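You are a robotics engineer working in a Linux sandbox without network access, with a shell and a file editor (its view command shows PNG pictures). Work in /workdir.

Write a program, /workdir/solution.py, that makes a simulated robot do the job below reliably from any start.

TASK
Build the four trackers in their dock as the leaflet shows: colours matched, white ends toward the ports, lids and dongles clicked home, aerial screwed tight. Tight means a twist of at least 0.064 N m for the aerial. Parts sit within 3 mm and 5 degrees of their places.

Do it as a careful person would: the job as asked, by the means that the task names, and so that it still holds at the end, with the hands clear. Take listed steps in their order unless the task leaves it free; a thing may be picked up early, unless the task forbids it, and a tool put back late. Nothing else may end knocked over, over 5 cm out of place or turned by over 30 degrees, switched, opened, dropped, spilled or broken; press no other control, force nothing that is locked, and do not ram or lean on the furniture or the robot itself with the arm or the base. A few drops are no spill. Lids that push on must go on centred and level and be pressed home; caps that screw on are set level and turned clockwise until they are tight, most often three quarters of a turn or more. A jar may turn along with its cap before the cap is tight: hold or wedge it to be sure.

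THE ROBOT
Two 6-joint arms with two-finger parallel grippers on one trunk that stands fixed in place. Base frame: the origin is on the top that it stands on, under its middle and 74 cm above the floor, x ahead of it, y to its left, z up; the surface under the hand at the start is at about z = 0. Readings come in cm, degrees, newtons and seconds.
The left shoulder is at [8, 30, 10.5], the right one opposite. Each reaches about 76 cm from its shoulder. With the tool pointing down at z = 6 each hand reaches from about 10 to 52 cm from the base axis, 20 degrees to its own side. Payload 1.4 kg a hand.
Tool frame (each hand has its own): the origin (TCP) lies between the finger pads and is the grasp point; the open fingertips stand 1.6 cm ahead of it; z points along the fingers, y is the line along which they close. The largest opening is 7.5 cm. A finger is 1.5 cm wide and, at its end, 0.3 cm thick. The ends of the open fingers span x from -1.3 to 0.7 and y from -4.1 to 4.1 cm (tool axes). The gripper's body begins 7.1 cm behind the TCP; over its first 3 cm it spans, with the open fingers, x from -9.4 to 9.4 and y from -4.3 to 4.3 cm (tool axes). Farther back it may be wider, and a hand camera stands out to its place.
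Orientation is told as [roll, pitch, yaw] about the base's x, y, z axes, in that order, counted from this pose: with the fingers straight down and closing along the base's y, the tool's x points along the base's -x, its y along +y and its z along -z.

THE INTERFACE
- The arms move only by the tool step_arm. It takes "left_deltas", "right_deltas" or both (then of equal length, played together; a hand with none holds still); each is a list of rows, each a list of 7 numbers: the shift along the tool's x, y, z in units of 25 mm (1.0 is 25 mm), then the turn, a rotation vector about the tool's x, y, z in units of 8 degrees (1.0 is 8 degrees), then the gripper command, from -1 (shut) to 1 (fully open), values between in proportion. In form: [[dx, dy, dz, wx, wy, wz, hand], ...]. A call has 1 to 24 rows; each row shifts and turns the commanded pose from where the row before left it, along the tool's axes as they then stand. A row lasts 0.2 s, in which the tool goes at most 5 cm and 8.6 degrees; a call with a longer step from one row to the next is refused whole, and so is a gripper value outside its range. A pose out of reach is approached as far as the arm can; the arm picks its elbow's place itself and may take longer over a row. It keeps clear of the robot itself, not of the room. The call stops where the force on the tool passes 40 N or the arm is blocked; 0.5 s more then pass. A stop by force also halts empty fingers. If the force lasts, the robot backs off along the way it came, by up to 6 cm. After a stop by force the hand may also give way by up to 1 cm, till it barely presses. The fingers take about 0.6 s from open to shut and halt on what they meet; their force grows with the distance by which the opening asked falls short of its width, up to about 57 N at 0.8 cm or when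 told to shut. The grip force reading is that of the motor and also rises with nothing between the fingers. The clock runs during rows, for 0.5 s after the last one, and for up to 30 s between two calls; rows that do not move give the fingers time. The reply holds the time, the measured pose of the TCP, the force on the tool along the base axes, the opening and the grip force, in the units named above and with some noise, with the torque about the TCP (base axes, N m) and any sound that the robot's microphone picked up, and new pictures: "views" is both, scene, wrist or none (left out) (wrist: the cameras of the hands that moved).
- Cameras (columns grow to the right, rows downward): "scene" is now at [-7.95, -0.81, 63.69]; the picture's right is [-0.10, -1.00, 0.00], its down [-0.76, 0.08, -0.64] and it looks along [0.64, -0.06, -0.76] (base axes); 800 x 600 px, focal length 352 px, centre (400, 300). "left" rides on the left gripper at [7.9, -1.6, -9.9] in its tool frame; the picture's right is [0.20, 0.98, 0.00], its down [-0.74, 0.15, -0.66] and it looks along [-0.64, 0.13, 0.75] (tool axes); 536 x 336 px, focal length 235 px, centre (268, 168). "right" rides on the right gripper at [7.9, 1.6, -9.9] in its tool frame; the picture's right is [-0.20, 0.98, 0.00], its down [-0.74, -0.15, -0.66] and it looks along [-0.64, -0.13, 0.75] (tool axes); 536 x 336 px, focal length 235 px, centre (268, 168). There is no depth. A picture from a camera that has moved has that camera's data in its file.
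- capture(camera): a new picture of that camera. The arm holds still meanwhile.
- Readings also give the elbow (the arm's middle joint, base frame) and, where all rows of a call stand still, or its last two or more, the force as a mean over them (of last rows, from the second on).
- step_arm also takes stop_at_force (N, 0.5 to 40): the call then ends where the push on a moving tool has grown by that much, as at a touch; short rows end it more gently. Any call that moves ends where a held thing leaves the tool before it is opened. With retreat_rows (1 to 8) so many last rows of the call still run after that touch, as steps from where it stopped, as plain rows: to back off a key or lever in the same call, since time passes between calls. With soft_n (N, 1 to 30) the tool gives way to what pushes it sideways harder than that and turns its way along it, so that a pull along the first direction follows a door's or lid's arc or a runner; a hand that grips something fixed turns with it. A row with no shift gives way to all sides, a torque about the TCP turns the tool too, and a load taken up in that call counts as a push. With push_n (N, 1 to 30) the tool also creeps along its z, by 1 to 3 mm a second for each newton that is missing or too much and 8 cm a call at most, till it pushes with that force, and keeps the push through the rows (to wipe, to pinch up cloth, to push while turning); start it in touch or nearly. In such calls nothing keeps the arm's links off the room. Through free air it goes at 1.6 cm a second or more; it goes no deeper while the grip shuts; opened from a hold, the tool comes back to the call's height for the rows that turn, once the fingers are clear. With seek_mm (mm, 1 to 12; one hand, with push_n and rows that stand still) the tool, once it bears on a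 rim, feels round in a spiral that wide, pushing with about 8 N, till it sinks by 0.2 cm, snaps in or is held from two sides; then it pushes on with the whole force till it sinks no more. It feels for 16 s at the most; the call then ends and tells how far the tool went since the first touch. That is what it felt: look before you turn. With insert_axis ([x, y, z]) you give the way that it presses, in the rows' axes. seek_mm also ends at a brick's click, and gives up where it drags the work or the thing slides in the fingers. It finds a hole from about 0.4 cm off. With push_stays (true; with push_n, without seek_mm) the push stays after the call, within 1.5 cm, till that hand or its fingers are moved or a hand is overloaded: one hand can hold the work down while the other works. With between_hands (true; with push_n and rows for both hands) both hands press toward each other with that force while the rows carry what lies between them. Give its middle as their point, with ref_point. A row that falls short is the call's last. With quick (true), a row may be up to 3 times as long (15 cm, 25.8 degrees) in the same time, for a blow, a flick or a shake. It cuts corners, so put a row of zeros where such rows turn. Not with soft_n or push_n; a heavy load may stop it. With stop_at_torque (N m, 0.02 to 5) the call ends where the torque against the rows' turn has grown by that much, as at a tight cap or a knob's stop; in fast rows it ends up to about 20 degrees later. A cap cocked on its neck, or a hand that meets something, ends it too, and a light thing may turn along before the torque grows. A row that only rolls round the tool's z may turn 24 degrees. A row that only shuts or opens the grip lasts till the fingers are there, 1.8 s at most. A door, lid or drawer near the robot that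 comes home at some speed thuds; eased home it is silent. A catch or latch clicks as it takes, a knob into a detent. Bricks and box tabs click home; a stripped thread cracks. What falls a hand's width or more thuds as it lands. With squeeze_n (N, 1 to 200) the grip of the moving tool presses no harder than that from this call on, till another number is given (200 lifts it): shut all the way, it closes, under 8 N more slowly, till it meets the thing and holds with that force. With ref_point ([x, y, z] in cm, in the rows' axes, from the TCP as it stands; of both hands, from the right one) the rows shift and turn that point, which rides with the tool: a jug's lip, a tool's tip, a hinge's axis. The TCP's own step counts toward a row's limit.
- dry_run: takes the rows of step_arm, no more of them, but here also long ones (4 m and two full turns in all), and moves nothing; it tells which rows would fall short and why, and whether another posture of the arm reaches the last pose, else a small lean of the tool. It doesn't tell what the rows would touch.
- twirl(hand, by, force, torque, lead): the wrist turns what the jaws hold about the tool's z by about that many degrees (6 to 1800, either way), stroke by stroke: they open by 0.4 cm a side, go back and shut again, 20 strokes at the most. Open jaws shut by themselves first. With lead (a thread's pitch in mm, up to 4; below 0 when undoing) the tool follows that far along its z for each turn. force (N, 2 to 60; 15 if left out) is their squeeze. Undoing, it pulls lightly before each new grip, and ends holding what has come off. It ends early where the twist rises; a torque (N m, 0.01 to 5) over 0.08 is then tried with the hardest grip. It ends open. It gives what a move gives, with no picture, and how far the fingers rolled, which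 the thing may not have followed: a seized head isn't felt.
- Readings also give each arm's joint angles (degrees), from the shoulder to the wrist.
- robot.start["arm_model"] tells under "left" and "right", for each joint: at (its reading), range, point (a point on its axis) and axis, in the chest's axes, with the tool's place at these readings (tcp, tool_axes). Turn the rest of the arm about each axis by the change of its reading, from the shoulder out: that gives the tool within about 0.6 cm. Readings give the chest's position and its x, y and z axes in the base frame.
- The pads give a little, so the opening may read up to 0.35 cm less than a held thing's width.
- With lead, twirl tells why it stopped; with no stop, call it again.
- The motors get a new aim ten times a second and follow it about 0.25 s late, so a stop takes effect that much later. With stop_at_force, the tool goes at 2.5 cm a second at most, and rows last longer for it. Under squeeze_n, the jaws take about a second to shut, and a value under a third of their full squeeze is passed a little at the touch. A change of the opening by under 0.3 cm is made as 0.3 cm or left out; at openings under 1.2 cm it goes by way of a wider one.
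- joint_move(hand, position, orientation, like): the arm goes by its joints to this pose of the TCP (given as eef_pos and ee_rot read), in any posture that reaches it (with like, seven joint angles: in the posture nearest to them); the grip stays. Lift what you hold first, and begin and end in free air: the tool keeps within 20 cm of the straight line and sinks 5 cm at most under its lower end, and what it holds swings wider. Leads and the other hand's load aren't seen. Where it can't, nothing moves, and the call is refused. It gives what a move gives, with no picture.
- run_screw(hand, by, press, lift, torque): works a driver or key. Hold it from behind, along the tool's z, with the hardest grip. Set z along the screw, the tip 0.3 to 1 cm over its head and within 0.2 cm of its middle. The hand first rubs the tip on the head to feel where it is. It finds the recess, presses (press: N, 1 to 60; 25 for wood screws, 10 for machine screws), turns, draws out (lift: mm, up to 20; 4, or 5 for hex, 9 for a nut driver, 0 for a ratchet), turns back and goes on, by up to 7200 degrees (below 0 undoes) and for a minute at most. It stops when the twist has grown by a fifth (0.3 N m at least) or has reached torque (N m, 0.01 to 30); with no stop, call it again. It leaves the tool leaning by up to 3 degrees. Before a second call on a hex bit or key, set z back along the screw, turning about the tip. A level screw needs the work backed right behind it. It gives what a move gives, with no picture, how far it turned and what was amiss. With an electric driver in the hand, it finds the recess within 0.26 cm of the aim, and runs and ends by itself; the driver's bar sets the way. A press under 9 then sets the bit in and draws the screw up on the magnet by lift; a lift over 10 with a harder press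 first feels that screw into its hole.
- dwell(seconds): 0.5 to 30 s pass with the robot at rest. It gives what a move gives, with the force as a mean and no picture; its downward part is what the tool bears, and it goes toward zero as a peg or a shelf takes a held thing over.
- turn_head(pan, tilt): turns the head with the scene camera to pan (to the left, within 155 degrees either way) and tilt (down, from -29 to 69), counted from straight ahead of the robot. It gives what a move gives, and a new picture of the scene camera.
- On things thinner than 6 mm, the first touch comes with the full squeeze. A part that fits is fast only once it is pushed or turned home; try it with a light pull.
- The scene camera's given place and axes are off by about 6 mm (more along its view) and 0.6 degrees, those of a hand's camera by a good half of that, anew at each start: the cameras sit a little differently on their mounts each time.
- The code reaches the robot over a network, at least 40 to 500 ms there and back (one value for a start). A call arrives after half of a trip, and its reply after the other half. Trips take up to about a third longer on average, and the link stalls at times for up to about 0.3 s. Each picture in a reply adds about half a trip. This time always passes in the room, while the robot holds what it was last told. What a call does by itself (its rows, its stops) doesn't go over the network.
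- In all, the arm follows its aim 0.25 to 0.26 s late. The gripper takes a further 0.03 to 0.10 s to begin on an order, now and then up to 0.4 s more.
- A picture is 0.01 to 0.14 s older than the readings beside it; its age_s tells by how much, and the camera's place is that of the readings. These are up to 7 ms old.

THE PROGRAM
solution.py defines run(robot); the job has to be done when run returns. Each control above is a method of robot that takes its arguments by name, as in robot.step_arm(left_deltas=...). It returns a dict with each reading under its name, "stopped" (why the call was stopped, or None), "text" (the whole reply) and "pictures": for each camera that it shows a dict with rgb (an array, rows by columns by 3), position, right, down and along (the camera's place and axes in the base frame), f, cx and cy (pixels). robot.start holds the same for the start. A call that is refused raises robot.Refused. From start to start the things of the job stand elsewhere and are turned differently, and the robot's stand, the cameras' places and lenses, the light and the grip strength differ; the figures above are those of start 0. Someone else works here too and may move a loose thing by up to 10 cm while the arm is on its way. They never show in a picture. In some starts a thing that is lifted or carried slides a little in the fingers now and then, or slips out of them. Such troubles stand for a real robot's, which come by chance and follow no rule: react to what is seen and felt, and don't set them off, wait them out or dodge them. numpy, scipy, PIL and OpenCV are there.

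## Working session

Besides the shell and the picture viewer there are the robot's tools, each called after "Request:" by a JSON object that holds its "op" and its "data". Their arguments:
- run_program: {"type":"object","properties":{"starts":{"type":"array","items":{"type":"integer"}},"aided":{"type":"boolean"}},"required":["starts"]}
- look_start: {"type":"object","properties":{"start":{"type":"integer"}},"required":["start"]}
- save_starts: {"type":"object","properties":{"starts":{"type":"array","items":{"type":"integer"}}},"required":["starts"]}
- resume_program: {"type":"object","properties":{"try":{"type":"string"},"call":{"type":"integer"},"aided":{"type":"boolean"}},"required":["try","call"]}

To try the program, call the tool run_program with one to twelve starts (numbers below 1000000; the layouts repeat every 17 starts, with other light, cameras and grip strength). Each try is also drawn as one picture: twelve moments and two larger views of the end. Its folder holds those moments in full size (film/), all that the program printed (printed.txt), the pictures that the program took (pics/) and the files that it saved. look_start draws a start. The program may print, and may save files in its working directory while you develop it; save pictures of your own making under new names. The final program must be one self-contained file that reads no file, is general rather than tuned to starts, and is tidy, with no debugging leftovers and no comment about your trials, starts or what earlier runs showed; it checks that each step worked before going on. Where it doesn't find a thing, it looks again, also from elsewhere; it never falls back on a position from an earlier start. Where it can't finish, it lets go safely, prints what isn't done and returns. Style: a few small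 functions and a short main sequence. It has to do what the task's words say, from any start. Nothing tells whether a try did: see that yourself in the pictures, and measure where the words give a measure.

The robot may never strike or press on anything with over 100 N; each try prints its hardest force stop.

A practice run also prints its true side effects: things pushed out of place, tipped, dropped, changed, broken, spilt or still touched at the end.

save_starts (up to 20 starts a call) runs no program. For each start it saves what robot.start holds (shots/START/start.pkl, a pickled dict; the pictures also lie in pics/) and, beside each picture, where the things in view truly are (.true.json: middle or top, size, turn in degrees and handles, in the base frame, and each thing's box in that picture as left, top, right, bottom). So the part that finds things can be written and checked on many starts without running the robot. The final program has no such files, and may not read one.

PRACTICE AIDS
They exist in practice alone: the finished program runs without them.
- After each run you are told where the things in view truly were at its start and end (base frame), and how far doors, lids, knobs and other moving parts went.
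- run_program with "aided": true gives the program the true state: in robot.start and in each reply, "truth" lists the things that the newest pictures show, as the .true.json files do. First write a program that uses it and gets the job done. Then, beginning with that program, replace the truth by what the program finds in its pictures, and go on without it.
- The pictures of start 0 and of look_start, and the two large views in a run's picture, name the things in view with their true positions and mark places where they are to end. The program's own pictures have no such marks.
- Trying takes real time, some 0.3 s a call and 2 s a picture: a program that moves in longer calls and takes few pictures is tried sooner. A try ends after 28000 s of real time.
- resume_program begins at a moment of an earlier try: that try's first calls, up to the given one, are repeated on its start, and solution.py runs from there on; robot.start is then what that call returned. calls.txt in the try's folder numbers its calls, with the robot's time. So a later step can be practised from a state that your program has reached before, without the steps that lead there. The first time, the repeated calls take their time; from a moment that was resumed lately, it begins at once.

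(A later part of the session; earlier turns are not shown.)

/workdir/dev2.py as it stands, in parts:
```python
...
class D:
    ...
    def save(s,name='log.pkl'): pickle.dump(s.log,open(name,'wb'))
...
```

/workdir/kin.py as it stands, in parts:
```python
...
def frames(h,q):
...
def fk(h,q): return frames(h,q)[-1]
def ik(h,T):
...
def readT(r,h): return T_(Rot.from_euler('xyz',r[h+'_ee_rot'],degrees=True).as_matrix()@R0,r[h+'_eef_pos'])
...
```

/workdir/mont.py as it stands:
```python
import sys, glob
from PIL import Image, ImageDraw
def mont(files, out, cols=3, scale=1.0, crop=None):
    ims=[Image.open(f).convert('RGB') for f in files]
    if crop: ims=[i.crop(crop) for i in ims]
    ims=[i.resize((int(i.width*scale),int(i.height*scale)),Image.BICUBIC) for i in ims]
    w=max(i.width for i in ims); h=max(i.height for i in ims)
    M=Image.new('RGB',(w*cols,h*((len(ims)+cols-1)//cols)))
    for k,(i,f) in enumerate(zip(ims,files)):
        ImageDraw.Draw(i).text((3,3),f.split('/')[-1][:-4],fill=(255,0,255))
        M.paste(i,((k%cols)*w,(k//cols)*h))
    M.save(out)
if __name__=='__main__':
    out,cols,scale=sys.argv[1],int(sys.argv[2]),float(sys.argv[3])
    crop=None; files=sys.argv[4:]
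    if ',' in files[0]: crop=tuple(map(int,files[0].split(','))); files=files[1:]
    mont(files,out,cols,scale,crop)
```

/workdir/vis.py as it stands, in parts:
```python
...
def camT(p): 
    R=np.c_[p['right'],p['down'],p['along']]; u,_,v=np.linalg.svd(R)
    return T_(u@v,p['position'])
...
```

View /workdir/v/a.png

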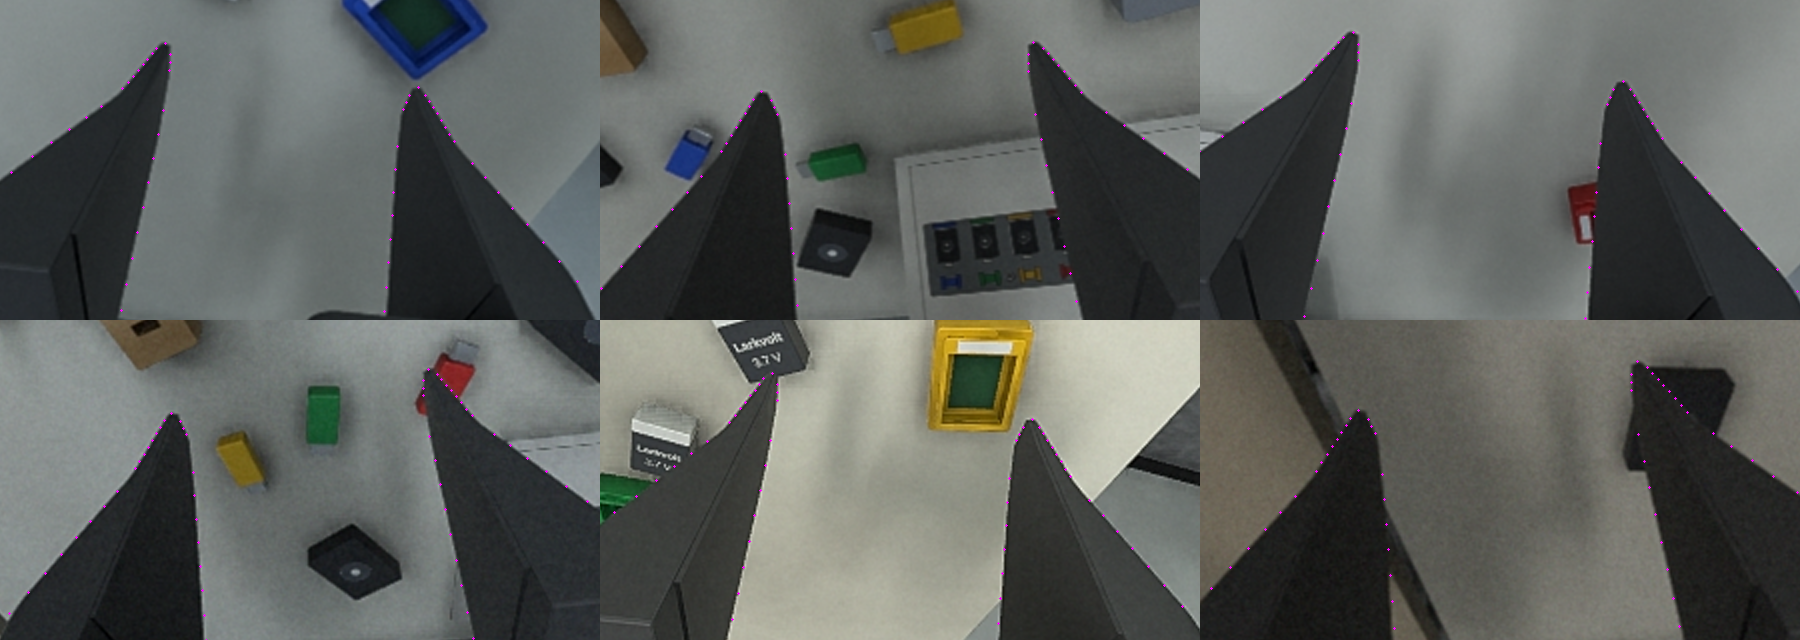

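```bash
cd /workdir
cat > geo.py <<'EOF'
import cv2
import numpy as np
from scipy.spatial.transform import Rotation

inv, norm = np.linalg.inv, np.linalg.norm
np.set_printoptions(precision=3, suppress=True, linewidth=170)


def shift(x=0., y=0., z=0.):
    T = np.eye(4)
    T[:3, 3] = x, y, z
    return T


def turn(axis, degrees):
    c, s = np.cos(np.radians(degrees)), np.sin(np.radians(degrees))
    i, j = {'x': (1, 2), 'y': (2, 0), 'z': (0, 1)}[axis]
    T = np.eye(4)
    T[i, i], T[i, j], T[j, i], T[j, j] = c, -s, s, c
    return T


def pose(v):
    T = shift(*v[:3])
    T[:3, :3] = cv2.Rodrigues(np.array(v[3:], float))[0]
    return T


def vector(T):
    return np.r_[T[:3, 3], Rotation.from_matrix(T[:3, :3]).as_rotvec()]


def apply(T, points):
    return np.asarray(points) @ T[:3, :3].T + T[:3, 3]


def unit(v):
    return v / np.maximum(norm(v, axis=-1, keepdims=True), 1e-9)


def yaw_of(T):
    return np.degrees(np.arctan2(T[1, 0], T[0, 0]))


SIDE = {'left': 1, 'right': -1}
DOWN = turn('y', 180)
MOUNT = {'left': shift(7.93, -1.655, -9.91) @ turn('x', -10) @ turn('y', -40) @ turn('z', 74.56),
         'right': shift(7.91, 1.655, -9.97) @ turn('x', 10) @ turn('y', -40) @ turn('z', 105.3)}
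FINGER = np.array([[.69, .01, 1.547], [.619, .296, 1.481], [.642, .751, -1.172], [.649, 3.061, -6.719],
                   [-.61, -.024, 1.459], [-8.391, .381, -6.885], [.92, .3, -6.7]])


class Prism:
    def __init__(self, kind, colour, x, y, half_x, half_y, z0, z1, corner=0.):
        self.kind, self.colour = kind, np.array(colour, float)
        if corner:
            a = np.radians([q + k for q in (0, 90, 180, 270) for k in (0, 18, 36, 54, 72, 90)])
            signs = np.repeat([[1, 1], [-1, 1], [-1, -1], [1, -1]], 6, 0)
            ring = signs * [half_x - corner, half_y - corner] + corner * np.c_[np.cos(a), np.sin(a)]
            ring = ring[norm(ring - np.roll(ring, 1, 0), axis=1) > 1e-6]
        else:
            ring = np.array([[1, 1], [-1, 1], [-1, -1], [1, -1]]) * [half_x, half_y]
        ring = ring + [x, y]
        after = np.roll(ring, -1, 0)
        out = unit((after - ring)[:, ::-1] * [1, -1])
        self.normals = np.vstack([np.c_[out, np.zeros(len(out))], [0, 0, 1], [0, 0, -1]])
        self.offsets = np.r_[(out * ring).sum(1), z1, -z0]
        self.lines = [(np.r_[a, z], np.r_[b, z]) for a, b in zip(ring, after) for z in ([z1] if kind == 'paint' else [z0, z1])]
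        if kind != 'paint':
            self.lines += [(np.r_[a, z0], np.r_[a, z1]) for a in ring]

    def span(self, eye, rays):
        slope = rays @ self.normals.T
        t = (self.offsets - self.normals @ eye) / np.where(abs(slope) < 1e-9, 1e-9, slope)
        enter, leave = np.where(slope < 0, t, -1e9), np.where(slope < 0, 1e9, t)
        return enter.max(1), leave.min(1), self.normals[enter.argmax(1)], -self.normals[leave.argmin(1)]


class Model:
    def __init__(self, *prisms, step=.25):
        self.prisms = prisms
        points, tangents = [], []
        for a, b in (line for p in prisms for line in p.lines):
            length = norm(b - a)
            n = int(min(length / step, 8 + length))
            for t in (np.arange(n) + .5) / n if n else [.5] * (length > .1):
                points.append(a + t * (b - a))
                tangents.append((b - a) / length)
        self.points, self.tangents = np.array(points), np.array(tangents)

    def cast(self, T, eye, rays):
        eye, rays = apply(inv(T), eye), rays @ T[:3, :3]
        depth, colour, normal = np.full(len(rays), 1e6), np.ones((len(rays), 3)), np.zeros((len(rays), 3))
        for p in self.prisms:
            t0, t1, n0, n1 = p.span(eye, rays)
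            if p.kind == 'solid':
                hit = (t0 < t1) & (0 < t0) & (t0 < depth)
                depth[hit], normal[hit] = t0[hit], n0[hit]
            else:
                hit = (t0 <= depth + 1e-3) & (depth - 1e-3 <= t1)
                if p.kind == 'hole':
                    depth[hit], normal[hit] = t1[hit], n1[hit]
            colour[hit] = p.colour
        return depth, colour * (.55 + .45 * np.maximum(normal @ T[2, :3], 0))[:, None]


def render(scene, eye, rays):
    depth, colour = np.full(len(rays), 1e5), np.ones((len(rays), 3))
    for model, T in scene:
        d, c = model.cast(T, eye, rays)
        colour[d < depth], depth = c[d < depth], np.minimum(d, depth)
    return depth, colour


class Shot:
    def __init__(self, picture, T, white=None):
        self.raw = picture['rgb']
        rgb = picture['rgb'].astype(np.float32)
        if white is None:
            few = rgb[::4, ::4].reshape(-1, 3)
            pale = few[few.min(1) > .72 * few.max(1)]
            white = np.median(pale[pale.sum(1) > np.percentile(pale.sum(1), 55)], 0)
        self.white, self.rgb, self.T = white, rgb / white.astype(np.float32), T
        self.f, self.centre = picture['f'], np.array([picture['cx'], picture['cy']]) - .5
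        self.free = np.zeros(rgb.shape[:2], np.float32)
        self.free[3:-3, 3:-3] = 1

    def pixels(self, points):
        p = apply(inv(self.T), points)
        return p[..., :2] / np.maximum(p[..., 2:], .5) * self.f + self.centre

    def rays(self, uv):
        return unit(np.c_[(uv - self.centre) / self.f, np.ones(len(uv))]) @ self.T[:3, :3].T

    def hide(self, points, margin=5):
        hull = cv2.convexHull(self.pixels(points).round().astype(np.int32))
        cv2.fillConvexPoly(self.free, hull, 0)
        cv2.polylines(self.free, [hull], True, 0, margin)

    def hide_hand(self, tool, width):
        for s in (-1, 1):
            finger = apply(tool, FINGER * [1, s, 1] + [0, s * width / 2, 0])
            self.hide(finger[[0, 1, 2, 4, 5, 6]])
            self.hide(finger[[2, 3, 5, 6]])
        self.hide(apply(tool, [[x, y, z] for x, z in ((1, -6.5), (0, -14)) for y in (-6.5, 6.5)]))


def sample(image, uv):
    flat = uv.reshape(-1, uv.shape[-2], 2).astype(np.float32)
    return cv2.remap(image, flat, None, cv2.INTER_LINEAR).reshape(uv.shape[:-1] + image.shape[2:])


def expected_edges(shot, model, T, others=()):
    eye, points = shot.T[:3, 3], apply(T, model.points)
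    uv = shot.pixels(points)
    keep = np.flatnonzero(sample(shot.free, uv[None])[0] > .99)
    uv, points = uv[keep], points[keep]
    across = unit(shot.pixels(points + .01 * model.tangents[keep] @ T[:3, :3].T) - uv)[:, ::-1] * [1, -1]
    offsets = np.array([-1.6, -.05, .05, 1.6])[:, None, None]
    depth, colour = render([(model, T), *others], eye, shot.rays((uv + offsets * across).reshape(-1, 2)))
    depth, colour = depth.reshape(4, -1), colour.reshape(4, -1, 3)
    step = colour[2] - colour[1]
    good = ((abs(depth[1:3].min(0) - norm(points - eye, axis=1)) < .08) & (norm(step, axis=1) > .15)
            & (norm(colour[3] - colour[0] - step, axis=1) < .3 * norm(step, axis=1)))
    return model.points[keep][good], across[good], step[good]


def find_edges(shot, uv, across, step, reach):
    s = np.arange(-reach - 1.25, reach + 1.26, .25)
    along = across[:, ::-1] * [1, -1]
    line = uv[:, None] + s[:, None] * across[:, None]
    profile = sum(sample(shot.rgb, line + k * along[:, None]) for k in (-1, 0, 1)) / 3
    change, s = profile[:, 8:] - profile[:, :-8], s[4:-4]
    rise = (change * unit(step)[:, None]).sum(2)
    merit = np.minimum(rise, norm(step, axis=1)[:, None]) + .1 * rise - .5 * np.sqrt(np.maximum((change ** 2).sum(2) - rise ** 2, 0))
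    peak = (rise[:, 1:-1] >= rise[:, 2:]) & (rise[:, 1:-1] > rise[:, :-2]) & (sample(shot.free, line)[:, 5:-5] > .99)
    i = np.where(peak, merit[:, 1:-1] * (1 - .4 * (s[1:-1] / reach) ** 2), -1).argmax(1) + 1
    k = np.arange(len(uv))
    window = np.clip(i[:, None] + np.arange(-4, 5), 0, len(s) - 1)
    weight = np.maximum(rise[k[:, None], window] - .6 * rise[k, i][:, None], 1e-9)
    offset = (weight * s[window]).sum(1) / weight.sum(1)
    found = peak[k, i - 1] & (merit[k, i] > .04 + .12 * norm(step, axis=1))
    return uv + offset[:, None] * across, found


def refine(shot, model, T, prior, spread, others=(), reaches=(4, 2, 1.5), edges=expected_edges):
    root = np.diag(1 / np.array(spread, float)) if np.ndim(spread) == 1 else np.linalg.cholesky(inv(spread)).T
    for reach in reaches:
        points, across, step = edges(shot, model, T, others)
        if len(points) < 6:
            return T, 0., np.zeros((6, 6))
        target, found = find_edges(shot, shot.pixels(apply(T, points)), across, step, reach)
        for scale in np.geomspace(reach / 2, max(.4, reach / 6), 5):
            to_camera = inv(shot.T) @ T
            p = apply(to_camera, points)
            miss = ((shot.pixels(apply(T, points)) - target) * across).sum(1)
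            pull = np.c_[across, -(across * p[:, :2]).sum(1) / p[:, 2]] * shot.f / p[:, 2:] @ to_camera[:3, :3]
            J = np.c_[pull, np.cross(points, pull)]
            weight = found / (1 + (miss / scale) ** 2) ** 2 / (2 * scale) ** 2
            information = J.T * weight @ J
            T = T @ pose(-np.linalg.solve(information + root.T @ root, J.T @ (weight * miss) + root.T @ root @ vector(inv(prior) @ T)))
    refine.last = points, miss, found
    return T, np.mean(found & (abs(miss) < .8)), information
EOF
cat > t6.py <<'EOF'
from geo import *
import pickle,sys,time
from kin import readT, camT, ik
from vis import save
HUE={'red':(.72,.14,.14),'yellow':(1.0,.82,.14),'green':(.16,.62,.27),'blue':(.22,.36,.9)}
GREY=(.62,.68,.78); H=2.8
pr=[Prism('solid',GREY,0,0,14.5,6.5,-H,0,.5)]
for c,x in zip(HUE,(-10.5,-3.5,3.5,10.5)):
    pr+=[Prism('paint',HUE[c],x+s*1.425,4.4,.375,1.2,-.01,.01) for s in(-1,1)]
    pr+=[Prism('paint',HUE[c],x,-5.9,2.2,.4,-.01,.01),Prism('paint',(1.1,1.15,1.2),x,1.32,.8,.25,-.01,.01),
         Prism('hole',(.55,.6,.69),x,-2.2,2.27,3.07,-.8,0),Prism('hole',(.12,.12,.12),x,4.4,.64,.265,-1.2,0)]
DOCK=Model(*pr,step=.35)
def finger_edges(shot,model,T,others):
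    P=[];Dd=[];sg=[]
    for s in(-1,1):
        W=FINGER*[1,s,1]+[0,s*3.75,0]
        for a,b,n,t0,t1 in [(1,2,8,.1,.9),(2,3,8,.1,.55),(4,0,3,.3,.7),(5,4,12,.4,.94),(0,1,1,.5,.5)]:
            for t in np.linspace(t0,t1,n): P.append(W[a]*(1-t)+W[b]*t); Dd.append(s*(W[b]-W[a]))
    P=np.array(P); uv=shot.pixels(apply(T,P))
    ac=unit(shot.pixels(apply(T,P+.01*np.array(Dd)))-uv)[:,::-1]*[1,-1]
    return P,ac,np.full((len(P),3),.5)
def mount(r,h):
    sh=Shot(r['pictures'][h],np.eye(4)); T=inv(MOUNT[h])
    P,ac,_=finger_edges(sh,None,T,())
    c=np.stack(np.meshgrid(*[np.arange(-.7,.71,.07)]*2,np.arange(-1.4,1.5,.2)),-1).reshape(-1,3)
    uv=sh.pixels(apply(T,P)[None]+c[:,None]); g=sh.rgb.mean(2)
    sc=np.clip(sample(g,uv+1.5*ac)-sample(g,uv-1.5*ac),-.4,.4).mean(1); T0=T; T=shift(*c[sc.argmax()])@T
    T,q,_=refine(sh,None,T,T0,[.4,.2,.4,.003,.003,.003],edges=finger_edges,reaches=(2.5,1.5))
    print(h,'mount',vector(inv(MOUNT[h])@inv(T)),q,sc.max())
    return inv(T)
def overlay(sh,T,sc=2):
    im=cv2.resize(sh.raw,None,fx=sc,fy=sc,interpolation=cv2.INTER_CUBIC)
    P,m,f=refine.last
    for (u,v),a,b in zip(sh.pixels(apply(T,P)),m,f): cv2.circle(im,(int(round((u+.5)*sc-.5)),int(round((v+.5)*sc-.5))),1,(0,255,255) if b and abs(a)<.8 else (255,0,255),-1)
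    return im
if __name__=='__main__':
  for st in (1,9):
    log=pickle.load(open(f'runs/005_start{st}/log.pkl','rb'))
    dk=[t for t in log[0][1]['truth'] if 'dock' in t['name']][0]
    W=shift(*dk['centre'][:2],H)@turn('z',dk['yaw']); out=[]; ims=[]
    M={h:mount(log[0][1],h) for h in SIDE}
    for i,(t,r) in enumerate(log):
        if t!='cal': continue
        for h,p in r['pictures'].items():
            tool=camT(p)@inv(MOUNT[h]); tool[:3,3]=r[h+'_eef_pos']
            sh=Shot(p,tool@M[h]); sh.hide_hand(tool,r[h+'_width']); t0=time.time()
            # coarse
            P,ac,step=expected_edges(sh,DOCK,W); k=norm(step-step.mean(1)[:,None],axis=1)>.2
            g=np.stack(np.meshgrid(*[np.arange(-2.4,2.41,.2)]*2,[0],[0],[0],np.radians([-3,0,3])),-1).reshape(-1,6)
            uv=np.array([sh.pixels(apply(W@pose(v),P[k])) for v in g]); w=unit(step[k]-step[k].mean(1)[:,None])
            sc=((sample(sh.rgb,uv+3*ac[k])-sample(sh.rgb,uv-3*ac[k]))*w).sum(2).mean(1)
            T,q,I=refine(sh,DOCK,W@pose(g[sc.argmax()]),W,[2,2,1,.06,.06,.06],reaches=(7,4,2,1.5))
            out.append((h,tool,inv(T)@tool,I,q,i,[readT(x[1],h) for x in log[i-2:i]],r[h+'_moment'],r[h+'_force']))
            if len(out)%14==1: ims.append(overlay(sh,T,1)); print(h,q,vector(inv(W)@T),sh.white,time.time()-t0)
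    print(np.sort([o[4] for o in out]).round(2))
    pickle.dump((W,out),open(f'cal{st}.pkl','wb'))
  save(ims,cols=3)
EOF
time python3 t6.py
```

```text
Traceback (most recent call last):
  File "/workdir/t6.py", line 12, in <module>
    DOCK=Model(*pr,step=.35)
  File "/workdir/geo.py", line 86, in __init__
    for t in (np.arange(n) + .5) / n if n else [.5] * (length > .1):
                                               ~~~~~^~~~~~~~~~~~~~~
TypeError: can't multiply sequence by non-int of type 'numpy.bool'

real	0m0.747s
user	0m0.599s
sys	0m0.129s
```

View /workdir/v/a.png

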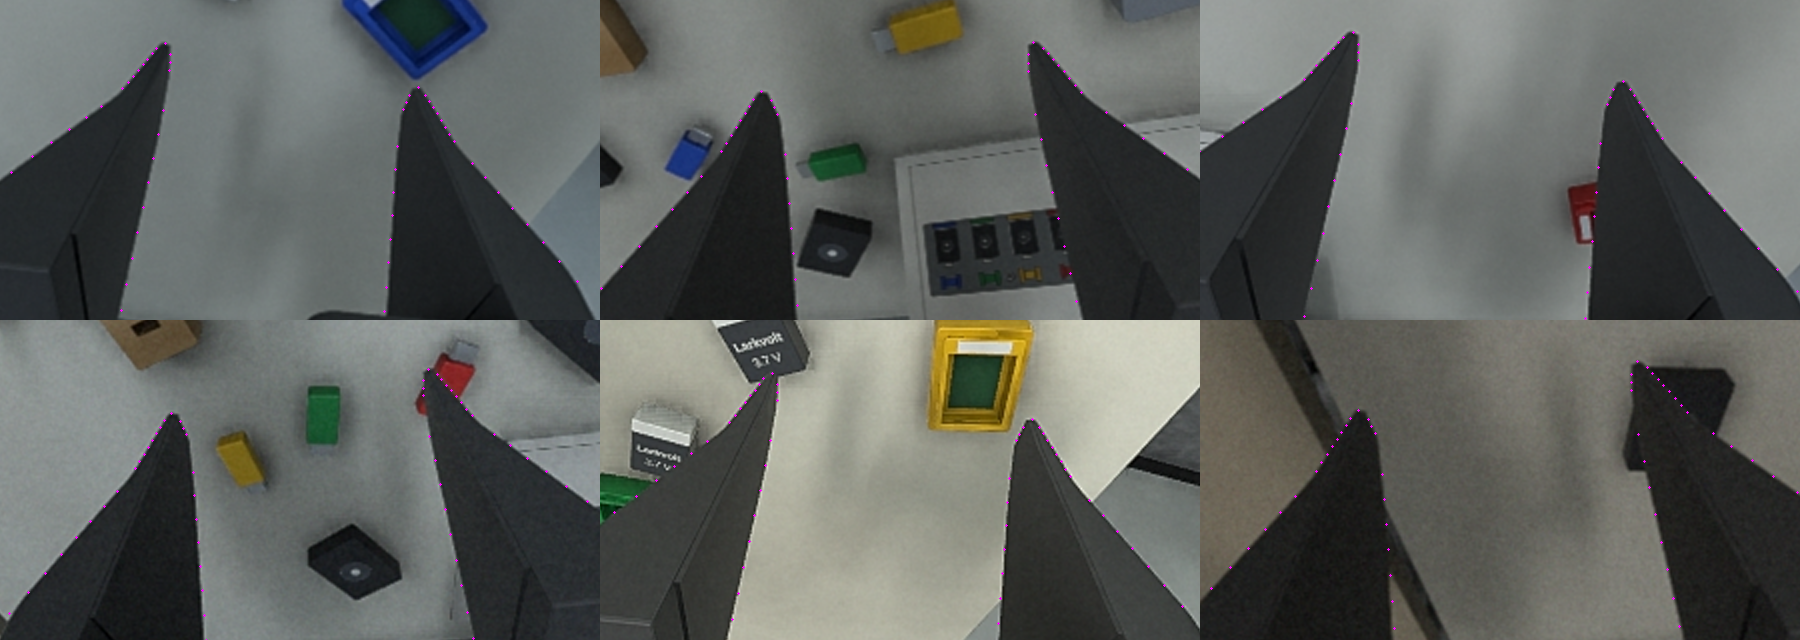

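```bash
cd /workdir; sed -i 's/\[.5\] \* (length > .1)/[.5] * int(length > .1)/' geo.py; export OMP_NUM_THREADS=1; time python3 t6.py
```

```text
left mount [ 0.233  0.353  0.215  0.001 -0.    -0.001] 0.90625 0.36778033
right mount [-0.132 -0.002 -0.423  0.001  0.     0.   ] 0.875 0.36102438
right 0.7532894736842105 [ 0.215 -0.558 -0.022 -0.031 -0.01  -0.016] [153. 161. 160.] 0.2678406238555908
right 0.8247663551401869 [ 0.45  -0.181  0.045 -0.02  -0.017 -0.022] [136. 142. 141.] 0.2795231342315674
right 0.563573883161512 [ 0.511 -0.564  0.058 -0.028 -0.032 -0.018] [127. 137. 142.] 0.32546377182006836
left 0.7630769230769231 [ 0.51   0.949  1.063  0.061 -0.011 -0.01 ] [150. 158. 160.] 0.17281699180603027
left 0.8984198645598194 [ 1.145  0.902 -0.167  0.054 -0.047  0.004] [148. 155. 156.] 0.2780630588531494
left 0.5490196078431373 [ 0.724  1.24   0.485  0.045 -0.022  0.011] [132. 140. 148.] 0.24732065200805664
[0.42 0.55 0.55 0.56 0.61 0.64 0.64 0.64 0.65 0.66 0.67 0.67 0.67 0.68 0.68 0.68 0.68 0.68 0.69 0.7  0.7  0.7  0.71 0.71 0.71 0.71 0.72 0.73 0.73 0.73 0.74 0.74 0.75
 0.75 0.75 0.76 0.76 0.76 0.76 0.76 0.76 0.77 0.77 0.77 0.77 0.78 0.78 0.78 0.78 0.78 0.78 0.78 0.78 0.78 0.79 0.79 0.8  0.8  0.8  0.81 0.81 0.81 0.81 0.82 0.82 0.83
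 0.86 0.87 0.87 0.88 0.88 0.88 0.88 0.89 0.89 0.9  0.93 0.94 0.96 0.96]
left mount [-0.04  -0.269  0.142  0.     0.001  0.001] 0.84375 0.3528604
right mount [-0.074  0.004  0.539  0.001  0.     0.001] 0.78125 0.37529317
right 0.7411764705882353 [ 0.364  0.575 -0.08   0.013 -0.027 -0.056] [146. 135. 121.] 0.2350022792816162
right 0.7980198019801981 [-0.184 -0.069  0.574  0.043 -0.03  -0.042] [139. 129. 116.] 0.3007028102874756
right 0.8046272493573264 [ 0.393 -0.313 -0.249 -0.017 -0.012 -0.048] [139. 128. 113.] 0.24936676025390625
left 0.5927272727272728 [-0.195 -0.937  0.177 -0.02   0.002 -0.065] [157. 164. 159.] 0.16852068901062012
left 0.7008086253369272 [-0.526 -1.107  0.286 -0.053  0.016 -0.062] [152. 160. 153.] 0.18253302574157715
left 0.8644444444444445 [-0.745 -1.415  0.605 -0.068  0.    -0.053] [155. 162. 155.] 0.18431973457336426
[0.29 0.55 0.56 0.59 0.59 0.61 0.62 0.62 0.62 0.63 0.63 0.63 0.64 0.65 0.65 0.65 0.65 0.65 0.67 0.69 0.7  0.7  0.7  0.7  0.7  0.7  0.7  0.71 0.72 0.72 0.72 0.72 0.72
 0.72 0.73 0.73 0.73 0.73 0.74 0.74 0.74 0.74 0.75 0.75 0.75 0.76 0.76 0.76 0.76 0.77 0.77 0.77 0.77 0.77 0.79 0.79 0.8  0.8  0.8  0.8  0.8  0.81 0.81 0.82 0.83 0.83
 0.83 0.84 0.84 0.84 0.84 0.85 0.86 0.86 0.86 0.86 0.88 0.91 0.91 0.92]
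real	0m36.407s
user	0m36.150s
sys	0m0.480s
```

View /workdir/v/a.png

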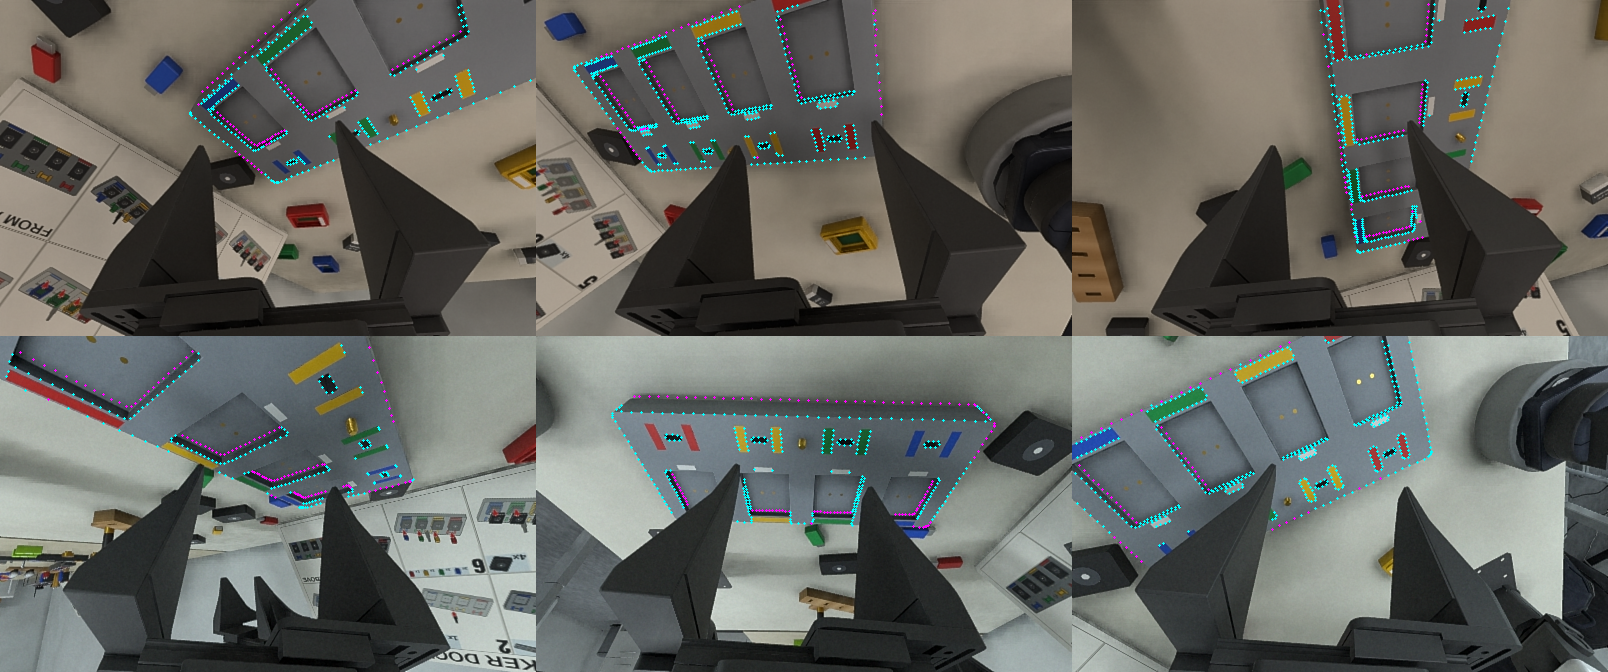

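```bash
cd /workdir; cat > t7.py <<'EOF'
from geo import *
import pickle
from kin import ik, frames, fk
from scipy.optimize import least_squares
def axes(h,q):
    F=frames(h,q); s=SIDE[h]
    return [(F[k][:3,3],F[k][:3,:3]@a) for k,a in enumerate([[0,0,-s],[0,1,0],[0,1,0],[0,1,0],[-s,0,0],[0,0,-s]])],F
def grav(h,q):
    A,F=axes(h,q)
    # rough masses at link middles
    m=[(1,1.2,(F[1][:3,3]+F[2][:3,3])/2),(2,1.0,(F[2][:3,3]+F[3][:3,3])/2),(3,.45,F[4][:3,3]),(5,.9,apply(F[6],[-3,0,-9]))]
    return np.array([sum(mm*9.8*np.cross((c-o)/100,[0,0,-1])@a for j,mm,c in m if j>=k) for k,(o,a) in enumerate(A)])
for st in (1,9):
    W,out=pickle.load(open(f'cal{st}.pkl','rb'))
    for h in SIDE:
        O=[o for o in out if o[0]==h and o[4]>.55]
        Q=[ik(h,o[1]) for o in O]; G=np.array([grav(h,q) for q in Q]); S=np.array([np.sign(q-ik(h,o[6][-1])) for q,o in zip(Q,O)])
        Rt=[np.linalg.cholesky(o[3]+np.eye(6)*1).T for o in O]
        for name,use in (('offsets',[0]),('+grav',[0,1]),('+signg',[0,1,2]),('+dir',[0,1,2,3]),('+scale',[0,1,2,3,4])):
            def err(x):
                X=np.zeros((5,6)); X[use]=x[10:].reshape(-1,6); Wd=W@pose([x[0],x[1],x[2],0,0,x[3]]); E=[]
                for o,q,g,s in zip(O,Q,G,S):
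                    T=fk(h,q+X[0]+X[1]*g+X[2]*np.tanh(g/.05)+X[3]*s+X[4]*(q-[0,30,80,70,90,0])/100)@inv(fk(h,q))@o[1]@pose(x[4:10])
                    E.append(vector(inv(o[2])@inv(Wd)@T))
                return np.array(E)
            f=lambda x:np.r_[(err(x)/[.05,.05,.05,.003,.003,.003]).ravel(),x[:4]/[.05,.05,.1,.008],x[4:10]/[.05,.05,.05,.004,.004,.004],x[10:]/3]
            r=least_squares(f,np.zeros(10+6*len(use)),loss='soft_l1',max_nfev=12); E=err(r.x)
            print(st,h,name,'rms mm',(1.48*np.median(abs(E[:,:3]),0)*10).round(2),'deg',np.degrees(1.48*np.median(abs(E[:,3:]),0)).round(2))
            if name in('+grav','+scale'): print(r.x[:10]); print(r.x[10:].reshape(-1,6))
EOF
export OMP_NUM_THREADS=1; time python3 t7.py
```

```text
1 left offsets rms mm [1.09 0.83 0.76] deg [0.15 0.21 0.21]
1 left +grav rms mm [1.19 0.7  0.76] deg [0.81 1.39 0.19]
[ 0.175 -0.126 -0.257  0.002 -0.01  -0.011 -0.082 -0.008  0.006  0.011]
[[-0.206  0.057  0.027  0.212  2.001 -0.049]
 [-0.     0.052  0.133  0.037  0.127 -0.005]]
1 left +signg rms mm [1.31 0.83 0.69] deg [0.77 1.49 0.21]
1 left +dir rms mm [3.91 1.68 1.47] deg [1.69 3.27 0.24]
1 left +scale rms mm [3.44 1.4  1.51] deg [1.7  3.22 0.23]
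[ 0.218  0.14  -0.022 -0.001 -0.027  0.061 -0.04  -0.027  0.013  0.016]
[[-0.198  0.01   0.015  0.024  0.158 -0.008]
 [ 0.     0.032  0.081  0.009  0.009 -0.   ]
 [ 0.     0.01   0.015  0.014  0.032 -0.002]
 [-0.039 -0.031  0.008 -0.013 -0.002 -0.013]
 [-0.127 -0.005  0.005 -0.003 -0.007  0.003]]
1 right offsets rms mm [0.92 0.86 1.3 ] deg [0.26 0.23 0.28]
1 right +grav rms mm [0.72 0.71 0.92] deg [0.18 0.22 0.26]
[ 0.133  0.363 -0.212  0.006  0.02   0.071  0.01  -0.003  0.007  0.006]
[[ 0.368 -0.581  0.904  0.259  1.593 -1.604]
 [ 0.     0.104 -0.108  0.818  0.406 -0.149]]
1 right +signg rms mm [0.62 0.64 0.94] deg [0.18 0.21 0.25]
1 right +dir rms mm [0.39 0.5  0.88] deg [0.23 0.3  0.2 ]
1 right +scale rms mm [0.43 0.44 0.84] deg [0.21 0.31 0.17]
[ 0.144  0.281 -0.126  0.006 -0.001 -0.004 -0.084 -0.002  0.009 -0.009]
[[ 0.551 -0.193  0.153  0.198  1.49  -0.677]
 [ 0.     0.101 -0.006  0.302 -0.122 -0.006]
 [ 0.    -0.193  0.153  0.053  0.103 -0.023]
 [-0.155 -0.039 -0.021 -0.024 -0.03  -0.015]
 [-0.241  0.312  0.197 -0.342 -0.027 -0.011]]
9 left offsets rms mm [1.14 1.03 0.89] deg [0.88 1.05 0.32]
9 left +grav rms mm [1.01 1.1  0.89] deg [0.57 1.06 0.24]
[-0.339 -0.176 -0.238 -0.005 -0.005 -0.283 -0.25  -0.024  0.013 -0.044]
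[[-0.333  0.005  0.034  0.163  0.49   0.038]
 [ 0.     0.031  0.165  0.066  0.029  0.   ]]
9 left +signg rms mm [1.1  1.07 0.83] deg [0.54 0.94 0.24]
9 left +dir rms mm [0.81 0.95 0.77] deg [0.55 1.08 0.15]
9 left +scale rms mm [0.89 0.93 0.77] deg [0.56 1.06 0.14]
[-0.284 -0.144 -0.223 -0.002 -0.03  -0.274 -0.26  -0.025  0.011 -0.046]
[[-0.281  0.01   0.027  0.144  0.459  0.036]
 [-0.     0.036  0.142  0.069  0.032 -0.001]
 [-0.     0.01   0.027  0.175  0.116 -0.009]
 [-0.119 -0.036 -0.014  0.065 -0.061 -0.056]
 [-0.17  -0.004  0.003 -0.017 -0.02   0.007]]
9 right offsets rms mm [0.95 0.94 1.39] deg [0.22 0.36 0.28]
9 right +grav rms mm [0.82 0.79 1.35] deg [0.25 0.32 0.28]
[-0.246 -0.036 -0.076  0.004 -0.019 -0.24  -0.162 -0.008  0.006 -0.061]
[[-0.117  0.09  -0.005  0.077 -0.701 -0.056]
 [ 0.     0.005  0.106  0.245  0.036  0.002]]
9 right +signg rms mm [0.68 0.76 1.43] deg [0.25 0.31 0.26]
9 right +dir rms mm [0.51 0.57 1.31] deg [0.18 0.3  0.18]
9 right +scale rms mm [0.51 0.55 1.38] deg [0.17 0.3  0.17]
[-0.187 -0.019 -0.118  0.002 -0.024 -0.233 -0.096 -0.008  0.007 -0.061]
[[-0.106  0.069  0.017  0.115 -0.674 -0.055]
 [ 0.     0.012  0.061  0.084  0.005  0.002]
 [ 0.     0.069  0.017  0.136  0.074  0.033]
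 [-0.14  -0.023  0.019 -0.038 -0.07  -0.093]
 [-0.109 -0.032 -0.003 -0.025 -0.01  -0.048]]
real	1m1.369s
user	1m1.305s
sys	0m0.048s
```

```bash
cd /workdir; cat > bund.py <<'EOF'
from geo import *
from scipy.spatial import cKDTree
def bundle(make,m,views,fixed=(),reaches=(3,2,1.5,1.5),sig=.1):
    """views: list of [shot,T,prior,spread,(others),(kwargs)]"""
    m=dict(m); names=[k for k in m if k not in fixed]; m0=dict(m)
    for reach in reaches:
        Hs=np.eye(len(names))/sig**2; g=np.array([(m[k]-m0[k])/sig**2 for k in names]); cache={}; Q=[]; R=[]
        for v in views:
            kw=v[5] if len(v)>5 else {}; key=str(kw)
            if key not in cache:
                M=make(**m,**kw); dP=[]
                for k in names:
                    for e in(1e-5,-1e-5):
                        P=make(**{**m,k:m[k]+e},**kw).points
                        if P.shape==M.points.shape: break
                    dP.append((P-M.points)/e)
                cache[key]=M,np.array(dP),cKDTree(M.points)
            M,dP,tree=cache[key]; sh=v[0]; oth=v[4] if len(v)>4 else ()
            v[1],q,_=refine(sh,M,v[1],v[2],v[3],oth,reaches=(reach,)); T=v[1]; Q.append(q)
            P,ac,step=expected_edges(sh,M,T,oth)
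            if len(P)<6: continue
            tg,f=find_edges(sh,sh.pixels(apply(T,P)),ac,step,reach); idx=tree.query(P)[1]
            C=inv(sh.T)@T; p=apply(C,P); miss=((sh.pixels(apply(T,P))-tg)*ac).sum(1)
            pull=np.c_[ac,-(ac*p[:,:2]).sum(1)/p[:,2]]*sh.f/p[:,2:]@C[:3,:3]
            J=np.c_[pull,np.cross(P,pull)]; K=(dP[:,idx]*pull).sum(2).T; sc=max(.5,reach/2.5)
            w=f/(1+(miss/sc)**2)**2/.8**2; A=J.T*w@J+np.diag(1/np.array(v[3])**2.); B=J.T*w@K
            gp=J.T@(w*miss)+vector(inv(v[2])@T)/np.array(v[3])**2.
            Hs+=K.T*w@K-B.T@np.linalg.solve(A,B); g+=K.T@(w*miss)-B.T@np.linalg.solve(A,gp); R+=list(abs(miss[f]))
        for k,d in zip(names,-np.linalg.solve(Hs,g)): m[k]+=d
    print({k:(round(float(m[k]),3),round(float(s),3)) for k,s in zip(names,np.sqrt(np.diag(inv(Hs))))},'q',np.round(np.mean(Q),3),'med',np.round(np.median(R),3))
    return m
EOF
python3 - <<'EOF'
s=open('/workdir/t6.py').read()
s=s.replace('-.01,.01','-.01,0').replace("H=2.8","H=2.6").replace("-.8,0)","-.5,0)")
s=s.replace("out=[]; ims=[]","out=[]; ims=[]; views=[]").replace("            if len(out)%14==1","            views.append([sh,T,T,[2,2,1,.06,.06,.06]])\n            if len(out)%14==1")
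s=s.replace("    pickle.dump((W,out)","""    from bund import bundle
    def make(yp,a,bw,bl,yb,cw,cl,yw,ww,wl,y0,hx,hy,dep,px,py,ox,oy,H,pitch):
        pr=[Prism('solid',GREY,0,0,ox,oy,-H,0,.5)]
        for c,x in zip(HUE,pitch*np.array((-1.5,-.5,.5,1.5))):
            pr+=[Prism('paint',HUE[c],x+s*a,yp,bw,bl,-.01,0) for s in(-1,1)]
            pr+=[Prism('paint',HUE[c],x,yb,cw,cl,-.01,0),Prism('paint',(1.1,1.15,1.2),x,yw,ww,wl,-.01,0),
                 Prism('hole',(.55,.6,.69),x,y0,hx,hy,-dep,0),Prism('hole',(.12,.12,.12),x,yp,px,py,-1.2,0)]
        return Model(*pr,step=.35)
    m=bundle(make,dict(yp=4.4,a=1.425,bw=.375,bl=1.2,yb=-5.9,cw=2.2,cl=.4,yw=1.32,ww=.8,wl=.25,y0=-2.2,hx=2.27,hy=3.07,dep=.5,px=.64,py=.265,ox=14.5,oy=6.5,H=2.6,pitch=7),views,fixed=['pitch'])
    out=[(o[0],o[1],inv(v[1])@o[1])+o[3:] for o,v in zip(out,views)]
    pickle.dump((W,out)""")
open('/workdir/t6.py','w').write(s)
EOF
cat > t7.py <<'EOF'
from geo import *
import pickle
from kin import ik, frames, fk
def axes(h,q):
    F=frames(h,q); s=SIDE[h]
    return [(F[k][:3,3],F[k][:3,:3]@a) for k,a in enumerate([[0,0,-s],[0,1,0],[0,1,0],[0,1,0],[-s,0,0],[0,0,-s]])],F
def grav(h,q):
    A,F=axes(h,q)
    m=[(1,1.2,(F[1][:3,3]+F[2][:3,3])/2),(2,1.0,(F[2][:3,3]+F[3][:3,3])/2),(3,.45,F[4][:3,3]),(5,.9,apply(F[6],[-3,0,-9]))]
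    return np.array([sum(mm*9.8*np.cross((c-o)/100,[0,0,-1])@a for j,mm,c in m if j>=k) for k,(o,a) in enumerate(A)])
def jac(h,q,T):
    A,F=axes(h,q); R=T[:3,:3].T
    return np.array([np.r_[R@np.cross(a,T[:3,3]-o),R@a] for o,a in A]).T*np.pi/180
if __name__=='__main__':
  for st in (1,9):
    W,out=pickle.load(open(f'cal{st}.pkl','rb'))
    for h in SIDE:
        O=[o for o in out if o[0]==h and o[4]>.6]
        Q=[ik(h,o[1]) for o in O]; G=np.array([grav(h,q) for q in Q]); S=np.array([np.sign(q-ik(h,o[6][-1])) for q,o in zip(Q,O)])
        Y=np.array([vector(inv(o[1])@W@o[2]) for o in O])
        F=[lambda q,g,s:np.ones(6),lambda q,g,s:g,lambda q,g,s:np.tanh(g/.05),lambda q,g,s:s,lambda q,g,s:np.sin(np.radians(q)),lambda q,g,s:np.cos(np.radians(q))]
        for name,use in (('offsets',[0]),('+grav',[0,1]),('+signg',[0,1,2]),('+dir',[0,1,2,3]),('+ecc',[0,1,2,3,4,5])):
            A=[]
            for o,q,g,s in zip(O,Q,G,S):
                D=np.array([-vector(inv(o[2])@pose(1e-4*e)@o[2])/1e-4 for e in np.eye(6)[[0,1,2,5]]]).T
                A.append(np.hstack([D,np.eye(6)]+[jac(h,q,o[1])*F[u](q,g,s) for u in use]))
            A=np.array(A); sg=np.array([.04,.04,.04,.002,.002,.002]); pr=np.r_[.05,.05,.1,.008,[.05]*3,[.003]*3,[2]*6,[.5]*(6*len(use)-6)]; w=np.ones((len(O),6))
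            for it in range(8):
                B=(A*(w/sg)[...,None]).reshape(-1,A.shape[2]); x=np.linalg.solve(B.T@B+np.diag(1/pr**2),B.T@(Y*w/sg).ravel()); E=Y-A@x; w=1/np.sqrt(1+(E/sg/2)**2)
            print(st,h,name,'rms mm',(1.48*np.median(abs(E[:,:3]),0)*10).round(2),'deg',np.degrees(1.48*np.median(abs(E[:,3:]),0)).round(2))
            if name in('+dir',): print(x[:10]); print(x[10:].reshape(-1,6))
EOF
export OMP_NUM_THREADS=1; time python3 t6.py | grep "{"; python3 t7.py
```

```text
{'yp': (4.408, 0.002), 'a': (1.425, 0.001), 'bw': (0.368, 0.001), 'bl': (1.195, 0.002), 'yb': (-5.899, 0.002), 'cw': (2.192, 0.002), 'cl': (0.391, 0.001), 'yw': (1.352, 0.003), 'ww': (0.814, 0.003), 'wl': (0.267, 0.002), 'y0': (-2.196, 0.002), 'hx': (2.247, 0.002), 'hy': (3.041, 0.002), 'dep': (0.569, 0.003), 'px': (0.624, 0.004), 'py': (0.254, 0.002), 'ox': (14.458, 0.003), 'oy': (6.487, 0.002), 'H': (2.399, 0.017)} q 0.897 med 0.111
{'yp': (4.396, 0.002), 'a': (1.425, 0.001), 'bw': (0.367, 0.001), 'bl': (1.194, 0.002), 'yb': (-5.911, 0.002), 'cw': (2.194, 0.003), 'cl': (0.391, 0.001), 'yw': (1.34, 0.003), 'ww': (0.816, 0.003), 'wl': (0.266, 0.002), 'y0': (-2.201, 0.002), 'hx': (2.249, 0.002), 'hy': (3.041, 0.002), 'dep': (0.562, 0.002), 'px': (0.627, 0.004), 'py': (0.254, 0.002), 'ox': (14.458, 0.003), 'oy': (6.484, 0.002), 'H': (2.424, 0.02)} q 0.916 med 0.111
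1 left offsets rms mm [0.78 0.71 0.53] deg [0.08 0.21 0.18]
1 left +grav rms mm [0.75 0.68 0.47] deg [0.09 0.16 0.2 ]
1 left +signg rms mm [0.74 0.69 0.46] deg [0.09 0.17 0.2 ]
1 left +dir rms mm [0.63 0.6  0.33] deg [0.08 0.12 0.13]
[ 0.107 -0.165  0.017  0.004  0.001 -0.024 -0.06   0.002 -0.001  0.   ]
[[ 0.413  0.672 -2.107  1.296  3.601  0.044]
 [ 0.     0.046  0.359  0.107  0.238 -0.04 ]
 [ 0.     0.042 -0.132  0.012  0.056  0.064]
 [-0.145 -0.03   0.024  0.012 -0.073 -0.068]]
1 left +ecc rms mm [0.46 0.37 0.3 ] deg [0.07 0.09 0.13]
1 right offsets rms mm [0.64 0.97 0.91] deg [0.22 0.23 0.23]
1 right +grav rms mm [0.61 0.74 0.89] deg [0.23 0.17 0.25]
1 right +signg rms mm [0.55 0.78 0.91] deg [0.21 0.17 0.24]
1 right +dir rms mm [0.37 0.55 1.08] deg [0.22 0.17 0.22]
[ 0.065  0.163 -0.01   0.008  0.013  0.036 -0.051 -0.003  0.006 -0.001]
[[ 0.455  0.062  0.113 -0.003  1.575 -1.234]
 [ 0.     0.055  0.022  0.322 -0.43   0.004]
 [ 0.     0.004  0.007  0.074  0.056  0.095]
 [-0.154 -0.025 -0.003 -0.024 -0.059 -0.033]]
1 right +ecc rms mm [0.42 0.53 1.04] deg [0.2  0.15 0.14]
9 left offsets rms mm [0.83 0.87 0.49] deg [0.09 0.18 0.23]
9 left +grav rms mm [0.8  0.94 0.41] deg [0.08 0.08 0.2 ]
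9 left +signg rms mm [0.72 0.94 0.4 ] deg [0.09 0.07 0.16]
9 left +dir rms mm [0.5  0.36 0.4 ] deg [0.08 0.08 0.09]
[-0.038  0.061 -0.02   0.007 -0.004 -0.033 -0.085 -0.003  0.002  0.   ]
[[ 0.026  0.374 -0.91   1.073  2.361  3.522]
 [ 0.     0.02   0.194  0.031  0.286 -0.032]
 [ 0.     0.023 -0.057  0.127  0.064  0.075]
 [-0.127 -0.04  -0.039 -0.059 -0.028 -0.077]]
9 left +ecc rms mm [0.53 0.39 0.42] deg [0.07 0.09 0.07]
9 right offsets rms mm [0.91 0.77 1.58] deg [0.26 0.25 0.27]
9 right +grav rms mm [0.59 0.61 1.45] deg [0.25 0.19 0.25]
9 right +signg rms mm [0.58 0.68 1.45] deg [0.2  0.2  0.25]
9 right +dir rms mm [0.64 0.34 1.42] deg [0.15 0.19 0.18]
[-0.037 -0.051 -0.03  -0.002 -0.012  0.035 -0.009 -0.006  0.003 -0.001]
[[-0.582  0.12   0.546  0.011 -0.904 -3.617]
 [ 0.     0.062 -0.069  0.294 -0.491  0.005]
 [ 0.     0.008  0.034  0.186  0.047  0.154]
 [-0.131 -0.047 -0.005 -0.075 -0.097 -0.123]]
9 right +ecc rms mm [0.63 0.41 1.41] deg [0.17 0.2  0.12]
real	1m7.368s
user	1m7.262s
sys	0m0.691s
```

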